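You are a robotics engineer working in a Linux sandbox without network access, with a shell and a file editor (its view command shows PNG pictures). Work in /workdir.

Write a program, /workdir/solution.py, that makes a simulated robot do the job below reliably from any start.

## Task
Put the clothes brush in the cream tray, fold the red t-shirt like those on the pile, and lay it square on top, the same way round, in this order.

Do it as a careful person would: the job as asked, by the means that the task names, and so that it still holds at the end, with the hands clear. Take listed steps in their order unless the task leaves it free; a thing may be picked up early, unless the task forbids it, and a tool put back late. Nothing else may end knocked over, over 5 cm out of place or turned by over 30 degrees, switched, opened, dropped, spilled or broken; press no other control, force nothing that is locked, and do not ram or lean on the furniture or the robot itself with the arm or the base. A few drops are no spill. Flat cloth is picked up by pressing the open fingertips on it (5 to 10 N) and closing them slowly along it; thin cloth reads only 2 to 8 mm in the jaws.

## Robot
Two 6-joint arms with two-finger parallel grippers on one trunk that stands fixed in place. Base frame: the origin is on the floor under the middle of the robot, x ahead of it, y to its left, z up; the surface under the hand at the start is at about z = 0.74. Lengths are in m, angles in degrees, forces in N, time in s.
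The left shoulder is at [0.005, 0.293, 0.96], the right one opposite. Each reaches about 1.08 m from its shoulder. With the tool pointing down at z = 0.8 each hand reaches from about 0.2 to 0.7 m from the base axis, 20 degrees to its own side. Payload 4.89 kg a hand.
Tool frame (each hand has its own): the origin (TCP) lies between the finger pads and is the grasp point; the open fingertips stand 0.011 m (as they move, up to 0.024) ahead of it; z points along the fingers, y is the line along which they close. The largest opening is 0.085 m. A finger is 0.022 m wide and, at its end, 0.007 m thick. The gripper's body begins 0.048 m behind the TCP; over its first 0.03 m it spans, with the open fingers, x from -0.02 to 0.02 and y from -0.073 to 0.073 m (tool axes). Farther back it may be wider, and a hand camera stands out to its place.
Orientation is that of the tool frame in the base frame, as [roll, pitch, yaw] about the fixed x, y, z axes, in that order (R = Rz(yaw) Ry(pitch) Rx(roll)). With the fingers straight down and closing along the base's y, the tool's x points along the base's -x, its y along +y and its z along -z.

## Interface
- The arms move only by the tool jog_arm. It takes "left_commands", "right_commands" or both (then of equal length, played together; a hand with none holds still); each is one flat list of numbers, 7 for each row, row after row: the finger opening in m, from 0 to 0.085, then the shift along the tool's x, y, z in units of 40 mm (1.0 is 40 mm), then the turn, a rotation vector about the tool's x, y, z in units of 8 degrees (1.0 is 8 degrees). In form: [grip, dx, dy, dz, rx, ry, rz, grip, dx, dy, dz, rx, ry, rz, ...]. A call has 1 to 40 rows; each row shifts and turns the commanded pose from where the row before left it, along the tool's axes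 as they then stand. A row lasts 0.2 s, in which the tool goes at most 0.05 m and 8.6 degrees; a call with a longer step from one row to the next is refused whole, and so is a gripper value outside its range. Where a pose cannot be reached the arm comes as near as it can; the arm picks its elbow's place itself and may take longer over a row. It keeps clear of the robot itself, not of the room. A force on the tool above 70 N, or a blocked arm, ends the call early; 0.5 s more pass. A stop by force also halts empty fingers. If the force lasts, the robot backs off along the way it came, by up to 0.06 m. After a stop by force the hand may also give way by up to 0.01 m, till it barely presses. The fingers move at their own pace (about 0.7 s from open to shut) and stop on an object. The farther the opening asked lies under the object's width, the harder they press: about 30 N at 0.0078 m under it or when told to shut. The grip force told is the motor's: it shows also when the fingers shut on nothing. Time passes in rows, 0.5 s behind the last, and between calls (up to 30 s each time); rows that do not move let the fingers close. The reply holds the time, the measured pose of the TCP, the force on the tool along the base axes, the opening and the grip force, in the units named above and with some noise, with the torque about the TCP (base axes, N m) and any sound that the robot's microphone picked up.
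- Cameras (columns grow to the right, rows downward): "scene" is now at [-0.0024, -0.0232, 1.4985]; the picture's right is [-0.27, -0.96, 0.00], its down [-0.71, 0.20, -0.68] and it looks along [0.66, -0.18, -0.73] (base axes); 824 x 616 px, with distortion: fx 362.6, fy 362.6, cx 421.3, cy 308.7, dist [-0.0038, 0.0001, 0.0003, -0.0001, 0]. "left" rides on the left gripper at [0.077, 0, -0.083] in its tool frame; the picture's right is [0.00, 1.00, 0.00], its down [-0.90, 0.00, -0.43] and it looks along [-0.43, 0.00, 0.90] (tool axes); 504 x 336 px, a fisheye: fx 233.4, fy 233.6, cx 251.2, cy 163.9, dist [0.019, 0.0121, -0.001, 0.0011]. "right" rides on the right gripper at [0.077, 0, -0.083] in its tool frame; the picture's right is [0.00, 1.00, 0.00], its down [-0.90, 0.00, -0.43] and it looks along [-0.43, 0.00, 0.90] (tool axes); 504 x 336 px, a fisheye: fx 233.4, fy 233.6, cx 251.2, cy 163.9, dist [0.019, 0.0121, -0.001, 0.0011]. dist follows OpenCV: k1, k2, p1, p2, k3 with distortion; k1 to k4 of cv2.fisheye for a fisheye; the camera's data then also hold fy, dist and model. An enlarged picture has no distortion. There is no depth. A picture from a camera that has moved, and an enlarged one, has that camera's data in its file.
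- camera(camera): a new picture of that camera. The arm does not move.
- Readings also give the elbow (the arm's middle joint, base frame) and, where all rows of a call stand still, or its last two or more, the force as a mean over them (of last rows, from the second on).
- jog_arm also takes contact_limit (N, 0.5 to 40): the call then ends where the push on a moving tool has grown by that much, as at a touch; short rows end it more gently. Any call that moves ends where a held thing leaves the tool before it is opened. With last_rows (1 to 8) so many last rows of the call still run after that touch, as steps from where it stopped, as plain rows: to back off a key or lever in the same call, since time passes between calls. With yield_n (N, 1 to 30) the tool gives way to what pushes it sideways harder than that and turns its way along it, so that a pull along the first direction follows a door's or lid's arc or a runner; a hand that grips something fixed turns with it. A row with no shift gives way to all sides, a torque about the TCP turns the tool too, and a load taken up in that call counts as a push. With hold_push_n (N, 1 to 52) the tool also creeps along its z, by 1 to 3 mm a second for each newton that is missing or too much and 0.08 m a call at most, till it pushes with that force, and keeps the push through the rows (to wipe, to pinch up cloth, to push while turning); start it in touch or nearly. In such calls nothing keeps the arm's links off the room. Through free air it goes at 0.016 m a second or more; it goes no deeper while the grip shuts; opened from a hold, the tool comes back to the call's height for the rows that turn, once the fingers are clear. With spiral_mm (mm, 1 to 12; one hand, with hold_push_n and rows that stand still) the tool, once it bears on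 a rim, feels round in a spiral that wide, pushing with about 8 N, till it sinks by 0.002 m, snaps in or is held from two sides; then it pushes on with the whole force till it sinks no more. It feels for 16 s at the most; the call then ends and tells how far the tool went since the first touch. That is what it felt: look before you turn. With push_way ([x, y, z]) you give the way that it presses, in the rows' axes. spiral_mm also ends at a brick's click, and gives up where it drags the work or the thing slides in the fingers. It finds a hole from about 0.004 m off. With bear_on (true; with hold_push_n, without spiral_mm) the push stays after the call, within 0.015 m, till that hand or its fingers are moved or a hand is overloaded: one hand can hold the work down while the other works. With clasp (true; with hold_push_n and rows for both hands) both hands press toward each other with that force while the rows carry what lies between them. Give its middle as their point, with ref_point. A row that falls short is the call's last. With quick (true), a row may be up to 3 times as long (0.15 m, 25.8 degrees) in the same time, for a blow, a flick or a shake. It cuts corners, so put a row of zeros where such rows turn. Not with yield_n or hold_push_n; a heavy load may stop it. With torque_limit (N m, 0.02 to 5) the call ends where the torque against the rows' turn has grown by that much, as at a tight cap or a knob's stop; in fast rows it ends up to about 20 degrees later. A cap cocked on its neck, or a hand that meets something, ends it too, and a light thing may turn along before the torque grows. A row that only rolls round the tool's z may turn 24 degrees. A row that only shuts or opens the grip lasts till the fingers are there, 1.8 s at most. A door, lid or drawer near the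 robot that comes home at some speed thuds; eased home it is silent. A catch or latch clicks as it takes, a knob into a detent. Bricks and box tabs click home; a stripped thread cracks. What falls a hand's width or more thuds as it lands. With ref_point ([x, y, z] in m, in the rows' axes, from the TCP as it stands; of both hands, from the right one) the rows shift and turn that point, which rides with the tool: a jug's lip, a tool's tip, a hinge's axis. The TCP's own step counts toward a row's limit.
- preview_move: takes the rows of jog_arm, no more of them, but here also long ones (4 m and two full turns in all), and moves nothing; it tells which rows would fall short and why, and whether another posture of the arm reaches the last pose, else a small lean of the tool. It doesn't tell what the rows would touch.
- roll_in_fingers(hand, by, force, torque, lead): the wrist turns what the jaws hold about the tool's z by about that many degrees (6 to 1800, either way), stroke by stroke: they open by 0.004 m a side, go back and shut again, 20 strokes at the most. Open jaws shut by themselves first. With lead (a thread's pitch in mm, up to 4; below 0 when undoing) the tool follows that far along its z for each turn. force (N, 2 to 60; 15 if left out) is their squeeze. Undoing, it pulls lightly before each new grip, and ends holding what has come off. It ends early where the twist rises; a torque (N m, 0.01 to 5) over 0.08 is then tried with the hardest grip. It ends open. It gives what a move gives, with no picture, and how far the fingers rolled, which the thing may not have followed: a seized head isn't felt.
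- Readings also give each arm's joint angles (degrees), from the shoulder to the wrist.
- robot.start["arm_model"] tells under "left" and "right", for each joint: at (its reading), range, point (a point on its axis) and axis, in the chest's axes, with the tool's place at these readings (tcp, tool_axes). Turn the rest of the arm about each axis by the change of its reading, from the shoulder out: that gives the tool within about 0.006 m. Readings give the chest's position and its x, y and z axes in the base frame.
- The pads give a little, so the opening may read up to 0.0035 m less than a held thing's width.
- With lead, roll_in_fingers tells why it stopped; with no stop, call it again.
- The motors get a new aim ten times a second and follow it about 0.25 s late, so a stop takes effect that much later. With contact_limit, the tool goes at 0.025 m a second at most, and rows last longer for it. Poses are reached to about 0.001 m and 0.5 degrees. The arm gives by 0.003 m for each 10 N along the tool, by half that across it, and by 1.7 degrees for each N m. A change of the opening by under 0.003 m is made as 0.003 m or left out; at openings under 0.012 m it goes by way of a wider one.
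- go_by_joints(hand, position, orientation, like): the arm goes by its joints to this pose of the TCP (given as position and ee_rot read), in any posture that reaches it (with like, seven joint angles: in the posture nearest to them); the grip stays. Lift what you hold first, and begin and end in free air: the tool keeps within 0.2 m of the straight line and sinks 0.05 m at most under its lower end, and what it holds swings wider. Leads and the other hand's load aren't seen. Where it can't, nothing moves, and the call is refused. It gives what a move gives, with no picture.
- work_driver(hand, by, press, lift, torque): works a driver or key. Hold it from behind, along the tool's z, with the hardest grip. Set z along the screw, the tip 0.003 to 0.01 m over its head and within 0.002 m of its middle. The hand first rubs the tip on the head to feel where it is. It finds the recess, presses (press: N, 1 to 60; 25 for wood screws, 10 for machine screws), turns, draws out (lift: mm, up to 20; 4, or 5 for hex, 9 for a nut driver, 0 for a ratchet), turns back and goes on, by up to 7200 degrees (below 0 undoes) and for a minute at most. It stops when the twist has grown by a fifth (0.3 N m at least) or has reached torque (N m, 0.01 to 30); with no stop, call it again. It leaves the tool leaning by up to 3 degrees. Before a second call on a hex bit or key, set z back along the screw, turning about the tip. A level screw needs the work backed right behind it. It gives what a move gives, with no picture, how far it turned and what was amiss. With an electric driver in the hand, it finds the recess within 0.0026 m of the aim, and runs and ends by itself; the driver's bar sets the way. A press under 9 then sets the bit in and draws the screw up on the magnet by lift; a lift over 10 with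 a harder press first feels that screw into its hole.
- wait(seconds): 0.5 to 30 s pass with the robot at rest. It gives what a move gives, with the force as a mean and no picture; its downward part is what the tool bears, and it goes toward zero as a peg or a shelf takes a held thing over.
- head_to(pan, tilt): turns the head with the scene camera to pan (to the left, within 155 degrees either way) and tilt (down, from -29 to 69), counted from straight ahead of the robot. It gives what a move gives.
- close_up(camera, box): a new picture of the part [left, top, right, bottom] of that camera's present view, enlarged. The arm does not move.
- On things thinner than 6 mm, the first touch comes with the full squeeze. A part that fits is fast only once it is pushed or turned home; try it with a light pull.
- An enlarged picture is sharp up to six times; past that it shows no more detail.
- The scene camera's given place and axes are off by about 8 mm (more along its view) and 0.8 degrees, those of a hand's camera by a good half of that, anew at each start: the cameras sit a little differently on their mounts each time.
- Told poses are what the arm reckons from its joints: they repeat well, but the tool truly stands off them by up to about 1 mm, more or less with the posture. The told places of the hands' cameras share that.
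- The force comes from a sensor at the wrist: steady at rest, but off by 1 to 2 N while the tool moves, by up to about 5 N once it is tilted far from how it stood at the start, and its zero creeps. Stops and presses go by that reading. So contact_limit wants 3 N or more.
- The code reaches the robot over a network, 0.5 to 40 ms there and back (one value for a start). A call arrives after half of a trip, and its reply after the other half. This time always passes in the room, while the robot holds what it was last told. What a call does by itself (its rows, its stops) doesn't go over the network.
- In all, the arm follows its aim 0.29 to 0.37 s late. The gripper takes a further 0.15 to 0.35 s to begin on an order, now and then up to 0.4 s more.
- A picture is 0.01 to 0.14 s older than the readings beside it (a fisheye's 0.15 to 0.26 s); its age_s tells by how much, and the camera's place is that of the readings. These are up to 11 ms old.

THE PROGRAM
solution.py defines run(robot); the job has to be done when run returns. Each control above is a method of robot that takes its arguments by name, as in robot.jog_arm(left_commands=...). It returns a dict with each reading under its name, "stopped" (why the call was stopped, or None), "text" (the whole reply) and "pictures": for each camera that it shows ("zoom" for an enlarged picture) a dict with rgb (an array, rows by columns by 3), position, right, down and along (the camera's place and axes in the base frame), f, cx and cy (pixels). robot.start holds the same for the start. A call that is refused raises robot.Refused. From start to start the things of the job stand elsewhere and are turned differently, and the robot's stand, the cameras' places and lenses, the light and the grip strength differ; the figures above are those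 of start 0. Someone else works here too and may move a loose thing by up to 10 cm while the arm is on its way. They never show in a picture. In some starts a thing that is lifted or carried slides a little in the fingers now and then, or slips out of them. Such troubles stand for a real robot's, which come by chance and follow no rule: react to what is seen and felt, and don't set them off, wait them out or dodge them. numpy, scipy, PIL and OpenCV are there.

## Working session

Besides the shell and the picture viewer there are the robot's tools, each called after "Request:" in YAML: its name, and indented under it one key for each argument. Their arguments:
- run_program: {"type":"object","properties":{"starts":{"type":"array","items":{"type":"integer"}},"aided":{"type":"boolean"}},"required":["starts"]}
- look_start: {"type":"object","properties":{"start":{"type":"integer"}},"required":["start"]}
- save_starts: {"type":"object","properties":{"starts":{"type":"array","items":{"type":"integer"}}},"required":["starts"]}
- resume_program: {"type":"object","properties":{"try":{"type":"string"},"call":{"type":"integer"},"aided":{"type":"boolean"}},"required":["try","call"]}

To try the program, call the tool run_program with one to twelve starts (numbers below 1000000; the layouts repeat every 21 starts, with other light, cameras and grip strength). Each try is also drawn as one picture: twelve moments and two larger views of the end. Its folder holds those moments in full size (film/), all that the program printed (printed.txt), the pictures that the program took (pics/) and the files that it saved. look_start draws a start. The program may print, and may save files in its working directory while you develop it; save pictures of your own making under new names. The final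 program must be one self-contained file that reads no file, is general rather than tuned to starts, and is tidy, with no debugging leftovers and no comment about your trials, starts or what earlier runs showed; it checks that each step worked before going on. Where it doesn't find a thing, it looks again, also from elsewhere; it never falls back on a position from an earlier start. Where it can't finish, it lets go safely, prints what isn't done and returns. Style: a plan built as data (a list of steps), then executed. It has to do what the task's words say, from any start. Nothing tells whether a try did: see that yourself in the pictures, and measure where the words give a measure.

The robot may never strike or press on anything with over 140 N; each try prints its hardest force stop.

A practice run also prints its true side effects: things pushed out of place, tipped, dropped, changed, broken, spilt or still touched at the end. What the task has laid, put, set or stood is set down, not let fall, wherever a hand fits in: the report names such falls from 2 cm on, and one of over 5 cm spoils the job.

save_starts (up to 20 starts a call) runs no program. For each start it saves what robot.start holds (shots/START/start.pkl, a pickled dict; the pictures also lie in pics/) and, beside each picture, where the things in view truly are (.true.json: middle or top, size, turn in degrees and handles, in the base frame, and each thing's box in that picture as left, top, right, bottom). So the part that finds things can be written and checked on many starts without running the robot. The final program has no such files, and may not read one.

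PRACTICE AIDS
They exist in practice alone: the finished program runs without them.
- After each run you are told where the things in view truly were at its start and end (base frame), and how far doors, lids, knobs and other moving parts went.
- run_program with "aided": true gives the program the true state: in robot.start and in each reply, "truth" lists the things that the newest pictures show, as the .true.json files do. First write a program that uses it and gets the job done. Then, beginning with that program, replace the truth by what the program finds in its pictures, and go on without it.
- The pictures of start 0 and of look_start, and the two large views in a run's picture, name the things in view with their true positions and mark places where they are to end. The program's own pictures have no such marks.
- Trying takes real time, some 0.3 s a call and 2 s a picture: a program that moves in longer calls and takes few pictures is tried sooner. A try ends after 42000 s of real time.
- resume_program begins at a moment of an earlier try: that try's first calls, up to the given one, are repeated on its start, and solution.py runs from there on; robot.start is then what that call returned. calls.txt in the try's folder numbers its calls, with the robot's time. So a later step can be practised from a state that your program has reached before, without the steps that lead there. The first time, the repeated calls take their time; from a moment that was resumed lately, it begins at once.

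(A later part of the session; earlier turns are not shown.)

```bash
cd /workdir && cat src/s6_fold.py
```

```text
# ---------------------------------------------------------------- the shirt

HALF_LINE = 0.322
SIDE_LINE = 0.15
SIDE_SPOT = 0.218
PRINT_ON_FOLD = -0.02

# The hands' way, as (ahead, height, lean), for laying the halved shirt down toward the robot.
HALVING_WAY = [(0.46, 0.43, 0), (0.28, 0.28, 10), (0.12, 0.14, 25), (0.02, 0.035, 38)]

# Their way across the pile: out, drawing the shirt's lower side flat over the pile's edge, and back in an arc
# that lays the body on it while the upper side trails under.
WAY_OUT = [(0.38, 0.55, 0), (0.27, 0.41, -10), (-0.02, 0.385, -20), (-0.19, 0.345, -30)]
WAY_BACK = [(-0.12, 0.335, -30), (-0.03, 0.3, -30), (0.05, 0.22, -35), (0.09, 0.12, -45), (0.152, 0.075, -50)]


def laying_way(length):
    """The hands' way, as (ahead, height) from where the cloth's end is to lie, for laying it out away from the robot."""
    return [(-0.1, length + 0.04), (0.1, length - 0.06), (0.27, length - 0.22), (length, 0.04)]


def both_hands(width, way):
    return [(h, ahead, SIDE[h] * width / 2, height) for h in HANDS for ahead, height, *_ in way]


def free_hands(job):
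    """After a setback: one hand keeps the shirt if it has it, and what else is held is let go."""
    arms = job.arms
    keeping = [h for h in HANDS if h in arms.holding and has_cloth(arms, h)][:1]
    let_go(arms, [h for h in HANDS if h not in keeping], 0.06)
    for hand in HANDS:
        if not arms.move({hand: arms.aim[hand].shifted(0.03 * UP * (hand not in keeping)).raised_to(0.25)}):
            arms.unwind(hand)


def set_down(job):
    """Lower the shirt, if a hand holds it, onto the free part of the table."""
    arms = job.arms
    for hand in list(arms.holding):
        site = job.best_site(0.15 * unit(np.arange(0, 360, 45)), [(h, 0, 0, 0.7) for h in HANDS], 0, 0)
        high = Pose(site.at(0, 0, 0.75), bearing(hand, site.origin), UPRIGHT)
        arms.move({hand: arms.aim[hand].raised_to(0.5)}, {hand: high}, {hand: high._replace(pos=site.at(0, 0, 0.06))})
        let_go(arms, [hand], 0.06)
        job.pile_top, job.chest = BARE_PILE


def make_room(job):
    """Push the pile away from the tray if the shirt would not fit between them."""
    if job.pile_home is None:
        job.see_pile()
        job.pile_home = job.pile
    set_down(job)
    pile, tray = (job.table.local(corners)[:, 1] for corners in (job.pile_home.box(PILE), job.tray.box(TRAY)))
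    gap, spare = tray.min() - pile.max(), pile.min() + TABLE[1] / 2 - 0.12
    way = min(0.72 - gap, spare) if gap < 0.67 else 0
    far_out = norm(job.pile_home.world([0, -PILE[1] / 2 - way]) - ARM_BASE["right"][:2]) > 0.88
    slide_pile(job, job.pile_home.moved(-0.3 * way * far_out, -way), 0.03, 0.05)


def take_up(job):
    """Get hold of the shirt with the right hand: by the top of its heap, else by the side that is to lie on the right."""
    arms, eye = job.arms, job.eyes.wide.position
    if job.pile_top > PILE[2]:
        job.pile_top, job.chest = BARE_PILE
        job.pinch({"right": (job.pile.world([-0.04, -0.1]), job.pile.yaw)}, thickness=PILE[2] + 0.005)
        return
    for height in (0.11, 0.07, None):
        shirt = job.see_shirt()
        middle = shirt.points.mean(0)
        if height is None or shirt.area > 0.1:
            break
        middle += (eye[:2] - middle) * 0.028 / (eye[2] - TABLE_Z)
        grab = Pose(above(middle, height), bearing("right", middle), UPRIGHT, 0.06)
        arms.go({"right": grab.raised_to(0.22)}, {"right": grab}, {"right": Pose(grip=0.0), "exact": True})
        arms.move({"right": arms.aim["right"].raised_to(0.3)})
        print("grab", height, "area %.3f" % shirt.area, arms.opening("right"), arms.reply["time"])  # DEV
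        if has_cloth(arms, "right"):
            arms.holding.add("right")
            return
    lay = Frame(middle, (job.shirt or job.table).yaw)
    shirt = job.view_shirt(lay, (0.8, 0.9))[1]
    side = lay.world([lay.local(shirt.points)[:, 0].max() - 0.31, 0.3 if job.face_down else -0.3])
    job.pinch({"right": inside_edge(shirt, side, 0.04)})
    job.face_down = False


def watching_options(job, hand, xy):
    """Poses from which this hand's camera looks level at the space over a place, and past the pile."""
    turn, distance, lean = (a.ravel() for a in np.meshgrid(np.arange(20.0, 151, 10), [0.28, 0.36], [60.0, 70]))
    yaw = job.table.yaw - SIDE[hand] * turn
    before_pile = np.maximum(35 - abs(wrap(yaw - angle_of(job.pile.origin - xy))), 0)
    return Options(above(xy - distance[:, None] * unit(yaw), 0.22), yaw, lean[:, None] * unit(yaw), 0.2 * turn + 3 * before_pile - 100 * distance - 0.3 * lean)


def measure_hang(job, hand):
    """How far the shirt hangs down from this hand: roughly as the head sees it, then as the other hand does."""
    arms, other, pile = job.arms, OTHER[hand], block(job.pile, PILE, 0.018)
    top = arms.aim[hand]
    rough = hang_length(job.eyes.look(), top.pos, pile) or 0.5
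    top = top._replace(pos=above(top.pos, min(rough + 0.15, 0.85)))
    watch = arms.choose({other: watching_options(job, other, top.pos[:2])}, {hand: top, other: Pose(grip=0.085)})
    print("rough %.3f" % rough, "effort %.0f" % arms.effort(other, watch[other]), watch)  # DEV
    if arms.effort(other, watch[other]) > 150 or not arms.move({other: arms.aim[other].raised_to(0.22)}, {hand: top, **watch}):
        return min(rough, 0.78)
    return min(hang_length(job.eyes.from_hand(other), arms.aim[hand].pos, pile) or rough, 0.81)


def catch_lowest_end(job, hand):
    """Let the shirt hang from this hand, trail its lowest end on the table and pinch that with the other."""
    arms, other = job.arms, OTHER[hand]
    site = job.best_site([(-0.07, 0.1), (0.26, 0.1), (0.26, -0.1), (-0.07, -0.1)],
                         [(hand, 0, 0, 0.76), (hand, 0.31, 0, 0.58), (other, 0, 0, 0)], job.table.yaw + SIDE[hand] * 60, 40)

    def over(ahead, height):
        place = site.at(ahead, 0, height)
        return Pose(place - shortfall(hand, place), bearing(hand, site.origin), UPRIGHT)

    carry(arms, {hand: arms.aim[hand].towards(over(-0.06, 0.85), 0.3).raised_to(0.5)}, {hand: over(-0.06, 0.85)})
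    shake_one(job, hand)  # DEV
    length = measure_hang(job, hand)
    carry(arms, {hand: over(-0.06, length + 0.04)}, {hand: over(0.31, max(length - 0.17, 0.15)), "step": 0.04})
    tell(job, "hang %.3f" % length)  # DEV
    shirt = job.view_shirt(site.moved(0.03, 0), (0.36, 0.4), [other])[1]
    job.pinch({other: find_tip(shirt, site.world([0.4, 0]), site.local(shirt.points)[:, 0] < 0.17)})
    return length


def hand_over(arms, hand):
    """This hand lets go, once the other has lifted its end."""
    giver, taker = arms.aim[hand], arms.aim[OTHER[hand]]
    apart = np.append(unit(angle_of(taker.pos - giver.pos)), 0)
    carry(arms, {hand: Pose(above(giver.pos, 0.4), tilt=UPRIGHT), OTHER[hand]: Pose(above(giver.pos + 0.33 * apart, 0.42), tilt=UPRIGHT)})
    let_go(arms, [hand], 0.07)


def lay_out(job, hold, site, length):
    """Lay the hanging cloth on the site, as far out as the hands reach, and let go. Gives the line at which it ends."""
    way = laying_way(length)
    end = length
    while max(norm(site.at(end, SIDE[h] * hold.width / 2, 0.04) - ARM_BASE[h]) for h in HANDS) > 1.04 and end > 0.3:
        end -= 0.01
    floor = PILE[2] * any(frame.beyond(pose.pos, size) < 0.03 for size, frame in job.arms.things.items() for pose in hold.at(site, end, 0).values())
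    hold.lay(site, way[:-1] + [(end, floor + min(0.05 + 0.5 * (length - end), 0.1)), (end, floor + 0.04)], 0.045, 0.04)
    return site.moved(end, 0)


def open_out(job):
    """Pass the shirt from hand to hand by its lowest end till they hold opposite corners, and lay it out so."""
    arms = job.arms
    if not arms.holding:
        take_up(job)
    (hand,) = arms.holding
    for long_enough, single_end in ((np.inf, 0.0), (0.722, 0.006), (0.722, 0.006), (0.0, np.inf)):
        length = catch_lowest_end(job, hand)
        if length > long_enough and arms.opening(OTHER[hand]) < single_end:
            break
        hand_over(arms, hand)
        hand = OTHER[hand]
    site = job.best_site([(0.46, 0.39), (0.2, 0.33), (0, 0.15), (0, -0.15), (0.2, -0.28), (0.46, -0.39)],
                         both_hands(0.74, laying_way(0.46)[::3]), 0, 60)
    hold = Hold(arms)
    hold.straighten_hands()
    hold.width = min(length - 0.1, 0.6)
    carry(arms, hold.at(site, -0.05, 0.54))
    hold.tauten(0.85, 3)
    hold.width -= 0.012
    shake_two(job, hold, site)  # DEV
    width = hold.width
    tell(job, "diag hold")  # DEV
    line = lay_out(job, hold, site, 0.46)
    shirt = job.view_shirt(site.moved(0.24, 0), (0.66, 0.95))[1]
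    tell(job, "diag laid")  # DEV
    job.sleeves = find_sleeves(shirt, line, width)
    print("sleeves", job.sleeves)  # DEV


def lay_flat(job):
    """Hang the shirt by its sleeves and lay it flat, face up and with the hem toward the robot."""
    arms, length = job.arms, SLEEVE_SPOTS[0, 0] - 0.01
    site = job.best_site(np.clip(SHIRT, [0, -0.31], [0.56, 0.31]),
                         both_hands(0.5, [laying_way(length)[1], (0.49, 0.05)]) + both_hands(2 * SIDE_SPOT, [(HALF_LINE + 0.1, 0)]), 0, 60)
    job.pinch(job.sleeves, thickness=0.0015)
    hold = Hold(arms)
    lift = hold.at(hold.frame, 0, 0.2)
    hold.straighten_hands()
    hold.width = min(hold.width, 0.46)
    carry(arms, lift, hold.at(site, 0.1, 0.55), hold.at(site, -0.1, length + 0.07))
    hold.tauten(0.75, 3)
    tell(job, "sleeve hold")  # DEV
    lay_out(job, hold, site, length)
    job.shirt = site
    picture, shirt = job.view_shirt(site.moved(0.3, 0), (0.8, 0.8))
    tell(job, "flat laid")  # DEV
    stations = np.linspace(0.05, HALF_LINE, 6)
    job.shirt, sides = square_up(shirt, site, stations)
    letters = job.shirt.local(find_letters(picture, shirt))  # DEV
    print("print", len(letters), len(letters) and np.percentile(letters, [1, 50, 99], axis=0).T.tolist())  # DEV
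    # A sleeve may lie beside the body, so each side is followed up from the hem.
    job.half_widths = {h: min(side[-1], np.polyval(siegelslopes(side, stations), HALF_LINE) + 0.005) for h, side in zip(HANDS, sides)}
    if not 0.42 < sum(job.half_widths.values()) < 0.52:
        raise Setback("the shirt does not lie flat")


def folding_place(job):
    """The nearest place for the pile at which both hands reach across it."""
    def cost(pile):
        reach = max(norm(pile.at(-0.02 - 0.135 * SIDE[h], left, height) - ARM_BASE[h]) for h in HANDS for left, height, _ in WAY_OUT[1:] + WAY_BACK)
        overhang = job.table.beyond(pile.box(PILE), TABLE).max()
        return abs(job.pile_home.local(pile.origin)) @ [0.2, 1] + 5 * max(reach - 1.06, 0) + 3 * max(overhang, 0)

    return min((job.pile_home.moved(slant * way, way) for way in np.arange(0, 0.55, 0.01) for slant in (0, -0.1, -0.22)), key=cost)


def fold_in_half(job):
    """Lift the shirt by both sides at half its length, and lay it down with the chest on top."""
    arms, flat = job.arms, job.shirt
    site = job.best_site([(0, 0.24), (0.12, 0.3), (0.3, 0.3), (0.37, 0.08), (0.37, -0.08), (0.3, -0.29), (0.12, -0.29), (0, -0.24)],
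                         both_hands(2 * SIDE_SPOT, HALVING_WAY[::3]) + [("left", 0.03, 0.143, 0), ("right", 0.33, 0.143, 0)],
                         job.table.yaw / 2, 20 + abs(job.table.yaw) // 5 * 5, folding_place(job))
    job.pinch({h: (flat.world([HALF_LINE, SIDE[h] * (job.half_widths[h] - 0.022)]), flat.yaw - 90 * SIDE[h]) for h in HANDS}, thickness=0.0007, firmness=3)
    hold = Hold(arms)
    hold.width += 0.025
    carry(arms, hold.at(hold.frame, 0, 0.15), hold.at(site, *HALVING_WAY[0]), step=0.04)
    hold.tauten(hold.width + 0.05, 5)
    tell(job, "half hold w %.3f T %.1f" % (hold.width, hold.tension()))  # DEV
    hold.lay(site, HALVING_WAY[1:], 0.028, 0.03)
    job.shirt = site


def check_halved(job):
    """Measure the halved shirt: its middle line by the print, and its length from the fold to the collar."""
    picture, shirt = job.view_shirt(job.shirt.moved(0.18, 0), (0.55, 0.75))
    frame = square_up(shirt, job.shirt, [0.025, 0.04, 0.055])[0]
    letters = frame.local(find_letters(picture, shirt))
    print("print", len(letters), len(letters) and np.percentile(letters, [1, 50, 99], axis=0).T.tolist())  # DEV
    job.face_down = len(letters) < 100
    if job.face_down:
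        raise Setback("the shirt's print is not on top")
    job.shirt = frame = frame.moved(0, np.percentile(letters[:, 1], [2, 98]).mean())
    across = np.linspace(-0.15, 0.15, 13)
    lengths = shirt.extent(frame.world([(0, s) for s in across]), frame.ahead) + np.interp(abs(across), [0, 0.05, 0.075, 0.1, 0.15], [0.019, 0.013, 0.002, 0.02, 0.04])
    job.length = np.median(lengths)
    outline = frame.local(shirt.patch.xy[abs(shirt.depths) < 0.0012])
    job.left_outline = outline[outline[:, 1] > 0.12]
    print("length %.3f" % job.length, lengths - job.length), tell(job, "halved", frame)  # DEV
    if abs(job.length - PILE[0]) > 0.022 or np.ptp(lengths) > 0.04:
        raise Setback("the halved shirt is askew, or not as long as those on the pile")


def draw_pile_near(job):
    slide_pile(job, folding_place(job), 0.05, 0.012)


def fold_onto_pile(job):
    """Lift the halved shirt along its left fold line, and lay it on the pile so that both sides come to lie under it."""
    arms, length = job.arms, job.length
    # The pile may have shoved the shirt along, so its left side is found again first.
    shirt = follow(job.view_shirt(job.shirt.moved(0.18, 0.2), (0.5, 0.55))[1], job.shirt, job.left_outline)
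    job.pinch({"left": (shirt.world([0.025, SIDE_LINE]), shirt.yaw),
               "right": (shirt.world([min(length - 0.065, 0.65 - length), SIDE_LINE]), shirt.yaw + 180)}, thickness=0.0035, firmness=3)
    hold = Hold(arms)
    site = job.pile.moved(shirt.local(hold.frame.origin)[0] - length / 2 + 0.008, 0, 90)
    carry(arms, hold.at(hold.frame, 0, 0.1))
    hold.tauten(hold.width + 0.03, 5)
    out = [hold.at(site.moved(0, -0.014), *stop) for stop in WAY_OUT]
    carry(arms, hold.at(hold.frame, -0.09, 0.3), hold.at(hold.frame, -0.1, 0.48), out[0], step=0.04)
    tell(job, "side hold w %.3f T %.1f" % (hold.width, hold.tension()), job.pile)  # DEV
    carry(arms, *out[1:], step=0.035)
    tell(job, "turn", job.pile)  # DEV
    job.pile_top, job.chest = PILE[2] + 0.022, None
    hold.lay(site, WAY_BACK, 0.03, 0.025)


def pat_down(job):
    """Press the folded shirt's corners lightly, so that they lie flat."""
    arms, pile = job.arms, job.pile
    job.eyes.step_aside(block(pile, PILE), HANDS)
    for xy in pile.world([(-0.155, -0.11), (-0.155, 0.11), (0.1, 0.11), (0.1, -0.11)]):
        pose = arms.choose({"right": pinch_options("right", xy, pile.yaw, 3)}, arms.aim)["right"]
        high, low, pressed = (touching(pose, xy, PILE[2] + height, 0.03) for height in (0.1, 0.05, 0.0))
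        arms.go({"right": high}, {"right": low, "exact": True})
        arms.move({"right": pressed, "exact": True}, step=0.005, contact_limit=3)
        arms.move({"right": high, "exact": True}, step=0.03)


def check_fold(job):
    """The print has to show square in the middle of the pile, the top has to be smooth, and no cloth may hang beside it."""
    pile, top = job.pile, job.pile_top
    picture = job.eyes.clear_view(block(pile, PILE, 0.1))
    chest = pile.moved(PRINT_ON_FOLD, 0)
    lettering = find_print(picture, chest, top)
    if lettering is None:
        raise Setback("the shirt's print does not show on top")
    job.chest = Frame(pile.local(lettering.origin), lettering.yaw - pile.yaw)
    shirt = Silhouette(picture, pile.origin, height=top, half=0.35)
    beside = picture.red & ~picture.cover([block(pile, (*PILE[:2], top), 0.027)])
    overhang = (shirt.mask & (picture.sample(beside, above(shirt.patch.xy, top)) > 0.5)).sum() * shirt.patch.cell ** 2
    print("check", pile.local(lettering.origin), "turn %.1f overhang %.5f pleats %.6f" % (lettering.yaw - pile.yaw, overhang, pleated_area(picture, Frame(lettering.origin, pile.yaw), top)))  # DEV
    if overhang > 0.0005 or abs(chest.local(lettering.origin)).max() > 0.025 or abs(lettering.yaw - pile.yaw) > 18:
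        raise Setback("the shirt does not lie square on the pile")
    if pleated_area(picture, Frame(lettering.origin, pile.yaw), top) > 0.00008:
        raise Setback("the folded shirt is not smooth")


def push_pile_back(job):
    if job.pile_home is not None:
        slide_pile(job, job.pile_home, 0.018, 0.018)
```

```bash
cd /workdir && cat src/s5_job.py src/s7_plan.py
```

```text
# ---------------------------------------------------------------- what the steps share

# The pile's height, and the frame of the lettering on it, without the shirt that is to be folded.
BARE_PILE = PILE[2], Frame(np.array([-0.035, 0.0]), 0.0)


class Job:
    """The robot, and what it has seen of the table and the things on it."""

    def __init__(self, robot):
        self.arms = Arms(robot)
        self.eyes = Eyes(robot, self.arms)
        self.table = self.tray = self.pile = self.pile_home = None
        self.pile_top, self.chest = BARE_PILE
        self.grip_places = cycle([0.0, 0.03, -0.03])
        # What was last measured on the shirt.
        self.shirt = self.sleeves = self.half_widths = self.length = self.left_outline = None
        self.face_down = False

    def views(self, near):
        """Pictures for a search: round a place, of the whole table, of each part of it, and from the hands."""
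        if near is not None:
            yield self.eyes.clear_view(above(Frame(near, self.table.yaw).box((0.55, 0.55)), 0.02)), near
        for ahead, left, size in ((-0.1, 0, (0.6, 1.3)), (0, 0.4, (0.8, 0.7)), (0, -0.4, (0.8, 0.7)), (0, 0, (0.8, 0.7))):
            yield self.eyes.clear_view(above(self.table.moved(ahead, left).box(size), 0.02)), None
        for hand in HANDS:
            self.arms.move({hand: Pose(self.table.at(-0.05, 0.25 * SIDE[hand], 0.4), self.table.yaw, UPRIGHT, 0.085)})
            yield self.eyes.from_hand(hand), None

    def seek(self, name, finder, near=None, **details):
        for picture, place in self.views(near):
            found = finder(picture, self.table, place, **details)
            if found is not None:
                return found
        raise Setback(f"the {name} is nowhere to be seen")

    def see_pile(self):
        self.pile = self.arms.things[PILE] = self.seek("pile", find_pile, self.pile and self.pile.origin, top=self.pile_top, chest=self.chest)

    def see_tray(self, others=()):
        self.tray = self.arms.things[TRAY] = self.seek("tray", find_tray, self.tray and self.tray.origin, others=others)

    def see_table(self, picture):
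        table = self.table = find_table(picture)
        self.arms.walls = [(table.world([TABLE[0] / 2 - 0.01, 0]), -table.ahead), (table.world([0, -TABLE[1] / 2 - 0.03]), table.left)]

    def shirt_in(self, picture, middle, half=0.6):
        return Silhouette(picture, middle, picture.cover([block(self.pile, PILE, 0.018)]), half=half, table=self.table)

    def see_shirt(self):
        """The shirt's silhouette, wherever it lies beside the pile."""
        def finder(picture, table, near):
            shirt = self.shirt_in(picture, table.origin, 0.85)
            return shirt if shirt.area > 0.015 else None

        return self.seek("red t-shirt", finder)

    def view_shirt(self, frame, size, hands=HANDS):
        """A clear picture of this part of the table, and the shirt's silhouette in it."""
        picture = self.eyes.clear_view(above(frame.box(size), 0.0), hands)
        return picture, self.shirt_in(picture, frame.origin, max(size) * 0.7)

    def pinch(self, spots, **details):
        if min(self.tray.beyond(xy, TRAY) for xy, _ in spots.values()) < 0.035:
            raise Setback("the cloth lies too near the tray to be pinched")
        pinch(self.arms, spots, **details)

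    def room_at(self, xy, shirt):
        """The distance from each place to the nearest thing or edge of the table."""
        return np.min([-shirt.depth(xy), self.pile.beyond(xy, PILE), self.tray.beyond(xy, TRAY), -self.table.beyond(xy, TABLE)], 0)

    def places(self, cell):
        ahead, left = np.meshgrid(*(np.arange(-size / 2, size / 2, cell) for size in TABLE))
        return self.table.world(np.stack([ahead.ravel(), left.ravel()], 1))

    def best_site(self, outline, stops, heading, turn, later_pile=None):
        """The frame in which a cloth of this outline lies clear, and each (hand, ahead, left, height) is in reach."""
        xy, outline, best = self.places(0.015), subdivided(np.asarray(outline, float), 0.04), (np.inf, None)
        patch = Patch(self.table.origin, 1.6, 0.005)
        costs = (3000 * np.maximum(0.03 - self.tray.moved(0, 0.5).beyond(patch.xy, (TRAY[0], TRAY[1] + 1)), 0),
                 1500 * np.maximum(0.03 - self.pile.moved(0, -0.5).beyond(patch.xy, (PILE[0], PILE[1] + 1)), 0),
                 100 * np.maximum(PILE[1] / 2 - (later_pile or self.pile).local(patch.xy)[..., 1], 0),
                 np.interp(self.table.beyond(patch.xy, TABLE), [-0.03, 0.015, 1], [0, 70, 1e4]))
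        for yaw in heading + np.arange(-turn, turn + 1, 5):
            turned = Frame(np.zeros(2), yaw)
            cells = tuple(((xy[:, None] + turned.world(outline) - patch.corner) / patch.cell).round().astype(int).T)
            cost = 0.3 * abs(yaw - heading) + sum(c[cells].max(0) for c in costs)
            for hand, ahead, left, height in stops:
                place = xy + turned.world([ahead, left])
                reach = norm(above(place, height) - ARM_BASE[hand])
                cost += 60 * np.maximum(reach - 0.8, 0) + 1500 * np.maximum(reach - 1.01, 0) + 1e4 * np.maximum(reach - 1.05, 0)
                cost += 300 * np.maximum(0.52 - norm(place), 0) + 600 * np.maximum(0.36 - norm(place - ARM_BASE[hand][:2]), 0)
                if later_pile and not height:
                    cost += 5000 * np.maximum(0.06 - later_pile.beyond(place, PILE), 0)
                if left and height > 0.45:
                    # Drawn back with the hanging cloth, a hand has to keep clear of the other arm.
                    own, other = (xy + turned.world([-0.1, side]) - ARM_BASE[OTHER[hand]][:2] for side in (left, -left))
                    cost += 1e4 * np.maximum(0.2 - norm(own - np.linspace(0 * other, other, 12)).min(0), 0)
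            if cost.min() < best[0]:
                best = (cost.min(), Frame(xy[np.argmin(cost)], yaw))
        print("   site %.0f" % best[0], best[1])  # DEV
        return best[1]


# ---------------------------------------------------------------- looking round

def showing_options(job, hand, shirt, distance, used):
    """Poses that show a fingertip to the scene camera against the bare table, about so far from the robot."""
    eye, backdrop = job.eyes.wide.position, job.places(0.05)
    backdrop = above(backdrop[job.room_at(backdrop, shirt) > 0.09], 0.0)
    low, high = (backdrop + (eye - backdrop) * height / (eye[2] - TABLE_Z) for height in (0.08, 0.2))
    pos = np.vstack([low[job.room_at(low[:, :2], shirt) > 0.09], high])
    sight = angle_of(pos - eye)
    steepness = np.degrees(np.arctan2(eye[2] - pos[:, 2], norm((pos - eye)[:, :2])))
    tilt = -np.clip(steepness - 35, 0, 30)[:, None] * unit(sight)
    yaw = bearing(hand, pos) + wrap(sight + 90 - bearing(hand, pos), 180)
    postures = arm_posture(hand, pos, yaw, tilt)[1]
    hidden = [share_hidden(eye, p[None] - 0.02 * UP, balls[None], slice(-14))[0] for p, balls in zip(pos, postures)]
    cost = 150 * abs(norm(pos[:, :2]) - distance) + abs(sight - job.table.yaw - SIDE[hand] * 25) + 300 * np.array(hidden)
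    return Options(pos, yaw, tilt, cost + 200 * (pos[:, 2] - TABLE_Z) + sum(300 * np.maximum(0.25 - norm(pos - p), 0) for p in used))


def fit_mount(sightings):
    """The camera's turn and shift that best explain where the fingertips showed; a sighting at odds with the rest is left out."""
    def misfit(mount):
        seen = [(Picture(data, mount).pixels(end) - pixel) / data["f"] / 0.0015 for data, end, pixel in sightings]
        return np.concatenate([*seen, mount / [0.012, 0.012, 0.012, 0.008, 0.008, 0.012]])

    fit = least_squares(misfit, np.zeros(6))
    if fit.cost < 12:
        return fit.cost, fit.x, sightings
    fewer = (fit_mount(sightings[:k] + sightings[k + 1:]) for k in range(len(sightings)))
    return min(fewer, key=lambda result: result[0] - 12 * len(result[2]))


def calibrate(job, shirt):
    """Find how the scene camera sits on its mount, by looking at the fingertips in several places."""
    arms, eyes, sightings = job.arms, job.eyes, []
    for distance in (0.5, 0.95, 0.7, 0.85):
        used = [end for _, end, _ in sightings]
        poses = arms.choose({h: showing_options(job, h, shirt, distance, used) for h in HANDS}, {h: Pose(grip=0.0) for h in HANDS})
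        high = {h: pose.raised_to(0.24) for h, pose in poses.items()}
        arms.move(high, poses)
        for hand in HANDS:
            pose = arms.measured(hand)
            picture = eyes.close_up(pose.pos + 0.09 * np.vstack([np.eye(3), -np.eye(3)]) - 0.03 * UP)
            end, pixel = find_fingertip(picture, pose)
            if pixel is not None:
                sightings.append((picture.data, end, pixel))
        arms.move(high)
        _, mount, sightings = fit_mount(sightings)
        if len(sightings) >= 4:
            break
    eyes.mount = mount
    print("mount", eyes.mount.round(4).tolist(), len(sightings), "%.1f" % _)  # DEV


def look_round(job):
    eyes = job.eyes
    first = eyes.wide
    job.see_table(first)
    eyes.turn_to(job.table.at(-0.05, 0.05, 0.1))
    job.see_tray()
    job.see_pile()
    calibrate(job, job.see_shirt())
    job.see_table(Picture(first.data, eyes.mount, first.arm_balls))
    job.see_tray()
    job.see_pile()


# ---------------------------------------------------------------- the brush

def brush_in(job, picture, near):
    """The brush's frame and the height of its top: on the pile, else in the tray or on the table."""
    for top in (PILE[2] + BRUSH[2], BRUSH[2]):
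        brush = find_brush(picture, job.table, top, near)
        if brush is not None and (top == BRUSH[2] or job.pile.beyond(brush.origin, PILE) < 0):
            return brush, top + 0.004 * (job.tray.beyond(brush.origin, TRAY) < 0)
    return None


def carrying_poses(arms, hand, source, target):
    """The cheapest way to hold the brush at both (frame, top): its cost, and the two poses."""
    flip, turn, lean = (a.ravel() for a in np.meshgrid([-180.0, 0, 180], [-180.0, 0, 180], np.arange(-40.0, 41, 5)))
    first = source[0].yaw + flip
    second = first + wrap(target[0].yaw - first, 180) + turn
    cost, poses = 0.5 * abs(lean) + 0.2 * abs(second - first) + 0.05 * abs(first - bearing(hand, source[0].origin)), []
    for (frame, top), yaw in ((source, first), (target, second)):
        poses.append(Pose(above(frame.origin, top - 0.002), yaw, lean[:, None] * unit(yaw)))
        cost = cost + arm_posture(hand, poses[-1].pos + 0.04 * UP, *poses[-1][1:3])[0] + arms.room_cost(arm_posture(hand, *poses[-1][:3])[1])
    k = np.argmin(cost)
    return cost[k], [Pose(p.pos, p.yaw[k], p.tilt[k]) for p in poses]


def lies_on_shirt(job, brush, shirt):
    """Whether the fingers would meet loose cloth beside the brush."""
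    return shirt.depth(brush.world([(0, 0.035), (0, -0.035)])).max() > -0.012 and job.pile.beyond(brush.origin, PILE) > 0


def way_round(job, hand, start, goal, shirt):
    """Places from the start to the goal that keep off the shirt and the table's edges, as far as the hand reaches."""
    shares, offsets = np.linspace(0, 1, 2 + int(norm(goal - start) / 0.04)), np.arange(-0.3, 0.31, 0.03)
    bulges = np.array([np.interp(shares, [0, 0.25, 0.75, 1], [0, a, b, 0]) for a in offsets for b in offsets])
    ways = start + shares[:, None] * (goal - start) + bulges[..., None] * job.table.ahead
    cost = 0.02 * abs(bulges) + np.clip(shirt.depth(ways) + 0.09, 0, 0.09) + 3 * np.maximum(job.table.beyond(ways, TABLE) + 0.1, 0)
    return ways[np.argmin((cost + 5 * np.maximum(norm(ways - ARM_BASE[hand][:2]) - 0.9, 0)).sum(1))]


def grip_brush(job, hand, source, target, shirt):
    """Look at the brush from close by, and shut the fingers on it."""
    arms, eyes, (brush, top) = job.arms, job.eyes, source
    on_shirt = lies_on_shirt(job, brush, shirt)
    take = carrying_poses(arms, hand, source, target)[1][0]
    view = take.shifted(-(0.2 if on_shirt else 0.09) * take.along / -take.along[2])._replace(grip=0.08)
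    arms.go({hand: view.raised_to(0.24)}, {hand: view})
    picture = eyes.from_hand(hand)
    seen = find_brush(picture, job.table, top, brush.origin)
    if seen is None:
        return
    if on_shirt:
        eyes_at = np.array([eyes.wide.position, picture.position])
        rays = above([brush.origin, seen.origin], top) - eyes_at
        point = eyes_at[1] + rays[1] * np.linalg.lstsq(rays.T * [1, -1], eyes_at[1] - eyes_at[0], rcond=None)[0][1]
        # A high grip, at another place each time, leaves the cloth behind.
        seen, top = Frame(point[:2], seen.yaw).moved(next(job.grip_places), 0), float(np.clip(point[2] - TABLE_Z, top, 0.18)) + 0.009
    take = carrying_poses(arms, hand, (seen, top), target)[1][0]._replace(grip=0.06 if on_shirt else 0.08)
    if abs(job.tray.beyond(seen.world([(0, s) for s in np.linspace(-0.05, 0.05, 21)]), TRAY)).min() < 0.008:
        take = take.raised_to(TRAY[2] + 0.002 + finger_reach(BRUSH[1]))
    print("grip", hand, seen, "top %.3f" % top, take.pos, on_shirt)  # DEV
    arms.go({hand: take.shifted(0.04 * UP)})
    if not arms.move({hand: take, "exact": True}, contact_limit=10):
        arms.move({hand: arms.aim[hand].shifted(0.004 * UP), "exact": True})
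    arms.move({hand: Pose(grip=0.02), "exact": True})


def carry_brush(job, hand, source, target, shirt):
    """Take the brush from one (frame, top) to the other. Gives up, with an empty hand, if it loses it."""
    arms, eyes, in_tray = job.arms, job.eyes, target[0] is job.tray
    grip_brush(job, hand, source, target, shirt)
    take = arms.aim[hand]
    turns = wrap(target[0].yaw - take.yaw, 180) + np.array([-180.0, 0, 180])
    options = Options(above(np.tile(target[0].origin, (3, 1)), target[1]), take.yaw + turns,
                      norm(take.tilt) * unit(angle_of(take.tilt) + turns), 0.2 * abs(turns))
    put = arms.choose({hand: options}, arms.aim)[hand]

    def holding():
        return 0.025 < arms.opening(hand) < 0.06

    def travel(goal):
        start = arms.aim[hand]
        xy = way_round(job, hand, start.pos[:2], goal.pos[:2], shirt)
        way = [start.towards(goal, share) for share in np.linspace(0, 1, len(xy))]
        heights = np.max([np.interp(-shirt.depth(xy), [-0.03, 0.08], [0.22, 0.077]), np.interp(job.pile.beyond(xy, PILE), [0.07, 0.12], [0.1, 0.077])], 0)
        return arms.move(*({hand: pose._replace(pos=above(p, z))} for pose, p, z in zip(way, xy, heights))) and holding()

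    arrived = holding() and travel(put)
    for _ in range(3):
        if not (arrived and in_tray and tray_has_moved(eyes.close_up(block(job.tray, TRAY, 0.14)), job.table, job.tray, arms.aim[hand])):
            break
        arrived = travel(put.shifted(np.append(0.22 * SIDE[hand] * job.table.left, 0)))
        job.tray = find_tray(eyes.close_up(block(job.tray, TRAY, 0.14)), job.table, job.tray.origin) or job.tray
        turn = wrap(job.tray.yaw - put.yaw, 180)
        put = Pose(above(job.tray.origin, target[1]), put.yaw + turn, norm(put.tilt) * unit(angle_of(put.tilt) + turn))
        arrived = arrived and travel(put)
    if arrived:
        arms.move({hand: put.shifted(0.03 * UP), "exact": True}, step=0.025)
    if holding():
        arms.move({hand: Pose(above(arms.aim[hand].pos, 0.02)), "exact": True}, step=0.005, contact_limit=3)
    print("brush", hand, arms.opening(hand), arms.aim[hand], str(arms.reply["stopped"])[:60])  # DEV
    arms.move({hand: Pose(grip=0.056), "exact": True}, {hand: Pose(arms.aim[hand].pos + 0.06 * UP), "exact": True})


def stow_brush(job):
    """Bring the brush to the tray; by way of the bare table if it lies on the shirt or neither hand reaches both."""
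    near = job.pile.origin
    for _ in range(9):
        brush, top = job.seek("brush", lambda picture, table, place: brush_in(job, picture, place), near)
        job.see_tray([block(brush, BRUSH, 0.003)])
        if job.tray.beyond(brush.box(BRUSH), TRAY).max() < -0.002:
            return
        shirt = job.see_shirt()
        source, target = (brush, top), (job.tray, BRUSH[2] + 0.004)
        costs = {h: carrying_poses(job.arms, h, source, target)[0] for h in HANDS}
        on_shirt = lies_on_shirt(job, brush, shirt)
        if min(costs.values()) > 80 or on_shirt:
            xy = job.places(0.02)
            reach = np.max([norm(xy - ARM_BASE[h][:2]) for h in HANDS], 0)
            detour = norm(xy - (brush if on_shirt else job.tray).origin)
            spot = xy[np.argmin(np.maximum(reach, 0.8) + 0.05 * detour + 5 * np.maximum(0.1 - job.room_at(xy, shirt), 0))]
            target = (Frame(spot, angle_of(spot * [1, 0.5])), BRUSH[2])
            costs = {h: carrying_poses(job.arms, h, source, target)[0] for h in HANDS}
        carry_brush(job, min(costs, key=costs.get), source, target, shirt)
        near = target[0].origin
    raise Setback("the brush does not come to lie in the tray")


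def check_brush(job):
    brush = find_brush(job.eyes.clear_view(block(job.tray, TRAY, 0.14)), job.table, BRUSH[2], job.tray.origin)
    if brush is not None and job.tray.beyond(brush.origin, TRAY) > 0:
        stow_brush(job)


# ---------------------------------------------------------------- the pile

def slide_pile(job, place, too_left, too_right):
    """Push the pile sideways with the open fingers till it stands at this place, or no farther off it than so."""
    arms = job.arms
    for _ in range(4):
        job.see_pile()
        pile = job.pile
        log_pile(job)  # DEV
        drift, way = pile.local(place.origin)
        if -too_left < way < too_right:
            return
        push, goal = np.sign(way) * pile.left, pile.moved(np.clip(drift, -0.3 * abs(way), 0.3 * abs(way)), way)
        course = (goal.origin - pile.origin) / abs(way)
        start, end = pile.origin - course * (PILE[1] / 2 + 0.04), goal.origin - course * (PILE[1] / 2 + 0.005)
        yaw, lean, cant = (a.ravel() for a in np.meshgrid(pile.yaw + np.array([-90.0, 90]), np.arange(0.0, 41, 5), np.arange(-12.0, 33, 4)))
        opening = np.minimum(0.07, 0.025 / np.sin(np.radians(abs(cant) + 1e-6)))
        tilt = lean[:, None] * push + cant[:, None] * pile.ahead
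        poses, cost = [touching(Pose(None, yaw, tilt), xy, 0.005, opening) for xy in (start, end)], {}
        del arms.things[PILE]
        for hand in HANDS:
            postures = [arm_posture(hand, *pose[:3]) for pose in poses]
            cost[hand] = abs(lean - 30) + 3 * abs(cant) + 0.05 * abs(yaw - arms.aim[hand].yaw) + sum(s + arms.room_cost(b) for s, b in postures)
        hand = min(cost, key=lambda h: cost[h].min())
        k = np.argmin(cost[hand])
        start, end = (Pose(pose.pos[k], yaw[k], tilt[k], opening[k]) for pose in poses)
        print("push", hand, "%.3f %.3f" % (way, drift), cant[k], lean[k], "cost %.0f" % cost[hand][k])  # DEV
        arms.move({hand: start.raised_to(0.2)}, {hand: start.shifted(0.04 * UP)}, {hand: start, "exact": True, "step": 0.02},
                  {hand: end, "exact": True, "step": 0.02})
        clear = arms.aim[hand].shifted(np.append(-0.025 * push, 0.004))
        arms.move({hand: clear, "exact": True}, {hand: clear.raised_to(0.2)})
        job.pile = goal
    raise Setback("the pile does not slide to its place")


# ---------------------------------------------------------------- the plan

class Step(NamedTuple):
    """What is to be done and how; from which step on to try again after a setback (None: from this one), and how often."""
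    aim: str
    do: Callable
    again: Callable = None
    tries: int = 3


PLAN = [
    Step("find the table, the tray and the pile", look_round),
    Step("put the brush in the tray", stow_brush),
    Step("make room beside the pile", make_room),
    Step("open the shirt out", open_out, tries=8),
    Step("lay the shirt flat", lay_flat, again=open_out, tries=6),
    Step("fold the shirt in half", fold_in_half, again=open_out, tries=6),
    Step("get the halved shirt straight and face up", check_halved, again=open_out, tries=6),
    Step("see that the brush is still in the tray", check_brush),
    Step("bring the pile within reach of both hands", draw_pile_near),
    Step("fold the shirt's sides under and lay it on the pile", fold_onto_pile, again=make_room, tries=5),
    Step("pat the folded shirt down", pat_down),
    Step("get the shirt square on the pile", check_fold, again=make_room, tries=4),
]
TIDYING_UP = [Step("push the pile back to its place", push_pile_back)]


def carry_out(job, steps):
    """Do the steps in their order. If one uses up its tries, let go and give those that are not done."""
    index, setbacks = 0, Counter()
    while index < len(steps):
        step = steps[index]
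        print("==", step.do.__name__, job.arms.reply["time"])  # DEV
        try:
            step.do(job)
            index += 1
        except (Setback, job.arms.robot.Refused) as setback:
            print(f"Could not {step.aim}: {setback}.")
            _print("SETBACK", step.do.__name__, setback), tell(job, "failed")  # DEV
            free_hands(job)
            setbacks[step] += 1
            if setbacks.total() >= MOST_SETBACKS:  # DEV
                setbacks[step] = step.tries  # DEV
            if setbacks[step] == step.tries:
                set_down(job)
                break
            index = [s.do for s in steps].index(step.again or step.do)
    return steps[index:]


def run(robot):
    job = Job(robot)
    not_done = carry_out(job, PLAN) + carry_out(job, TIDYING_UP)
    if not_done:
        print("Not done:", "; ".join(step.aim for step in not_done) + ".")
    else:
        print("The brush is in the tray, and the shirt lies folded on the pile.")
```

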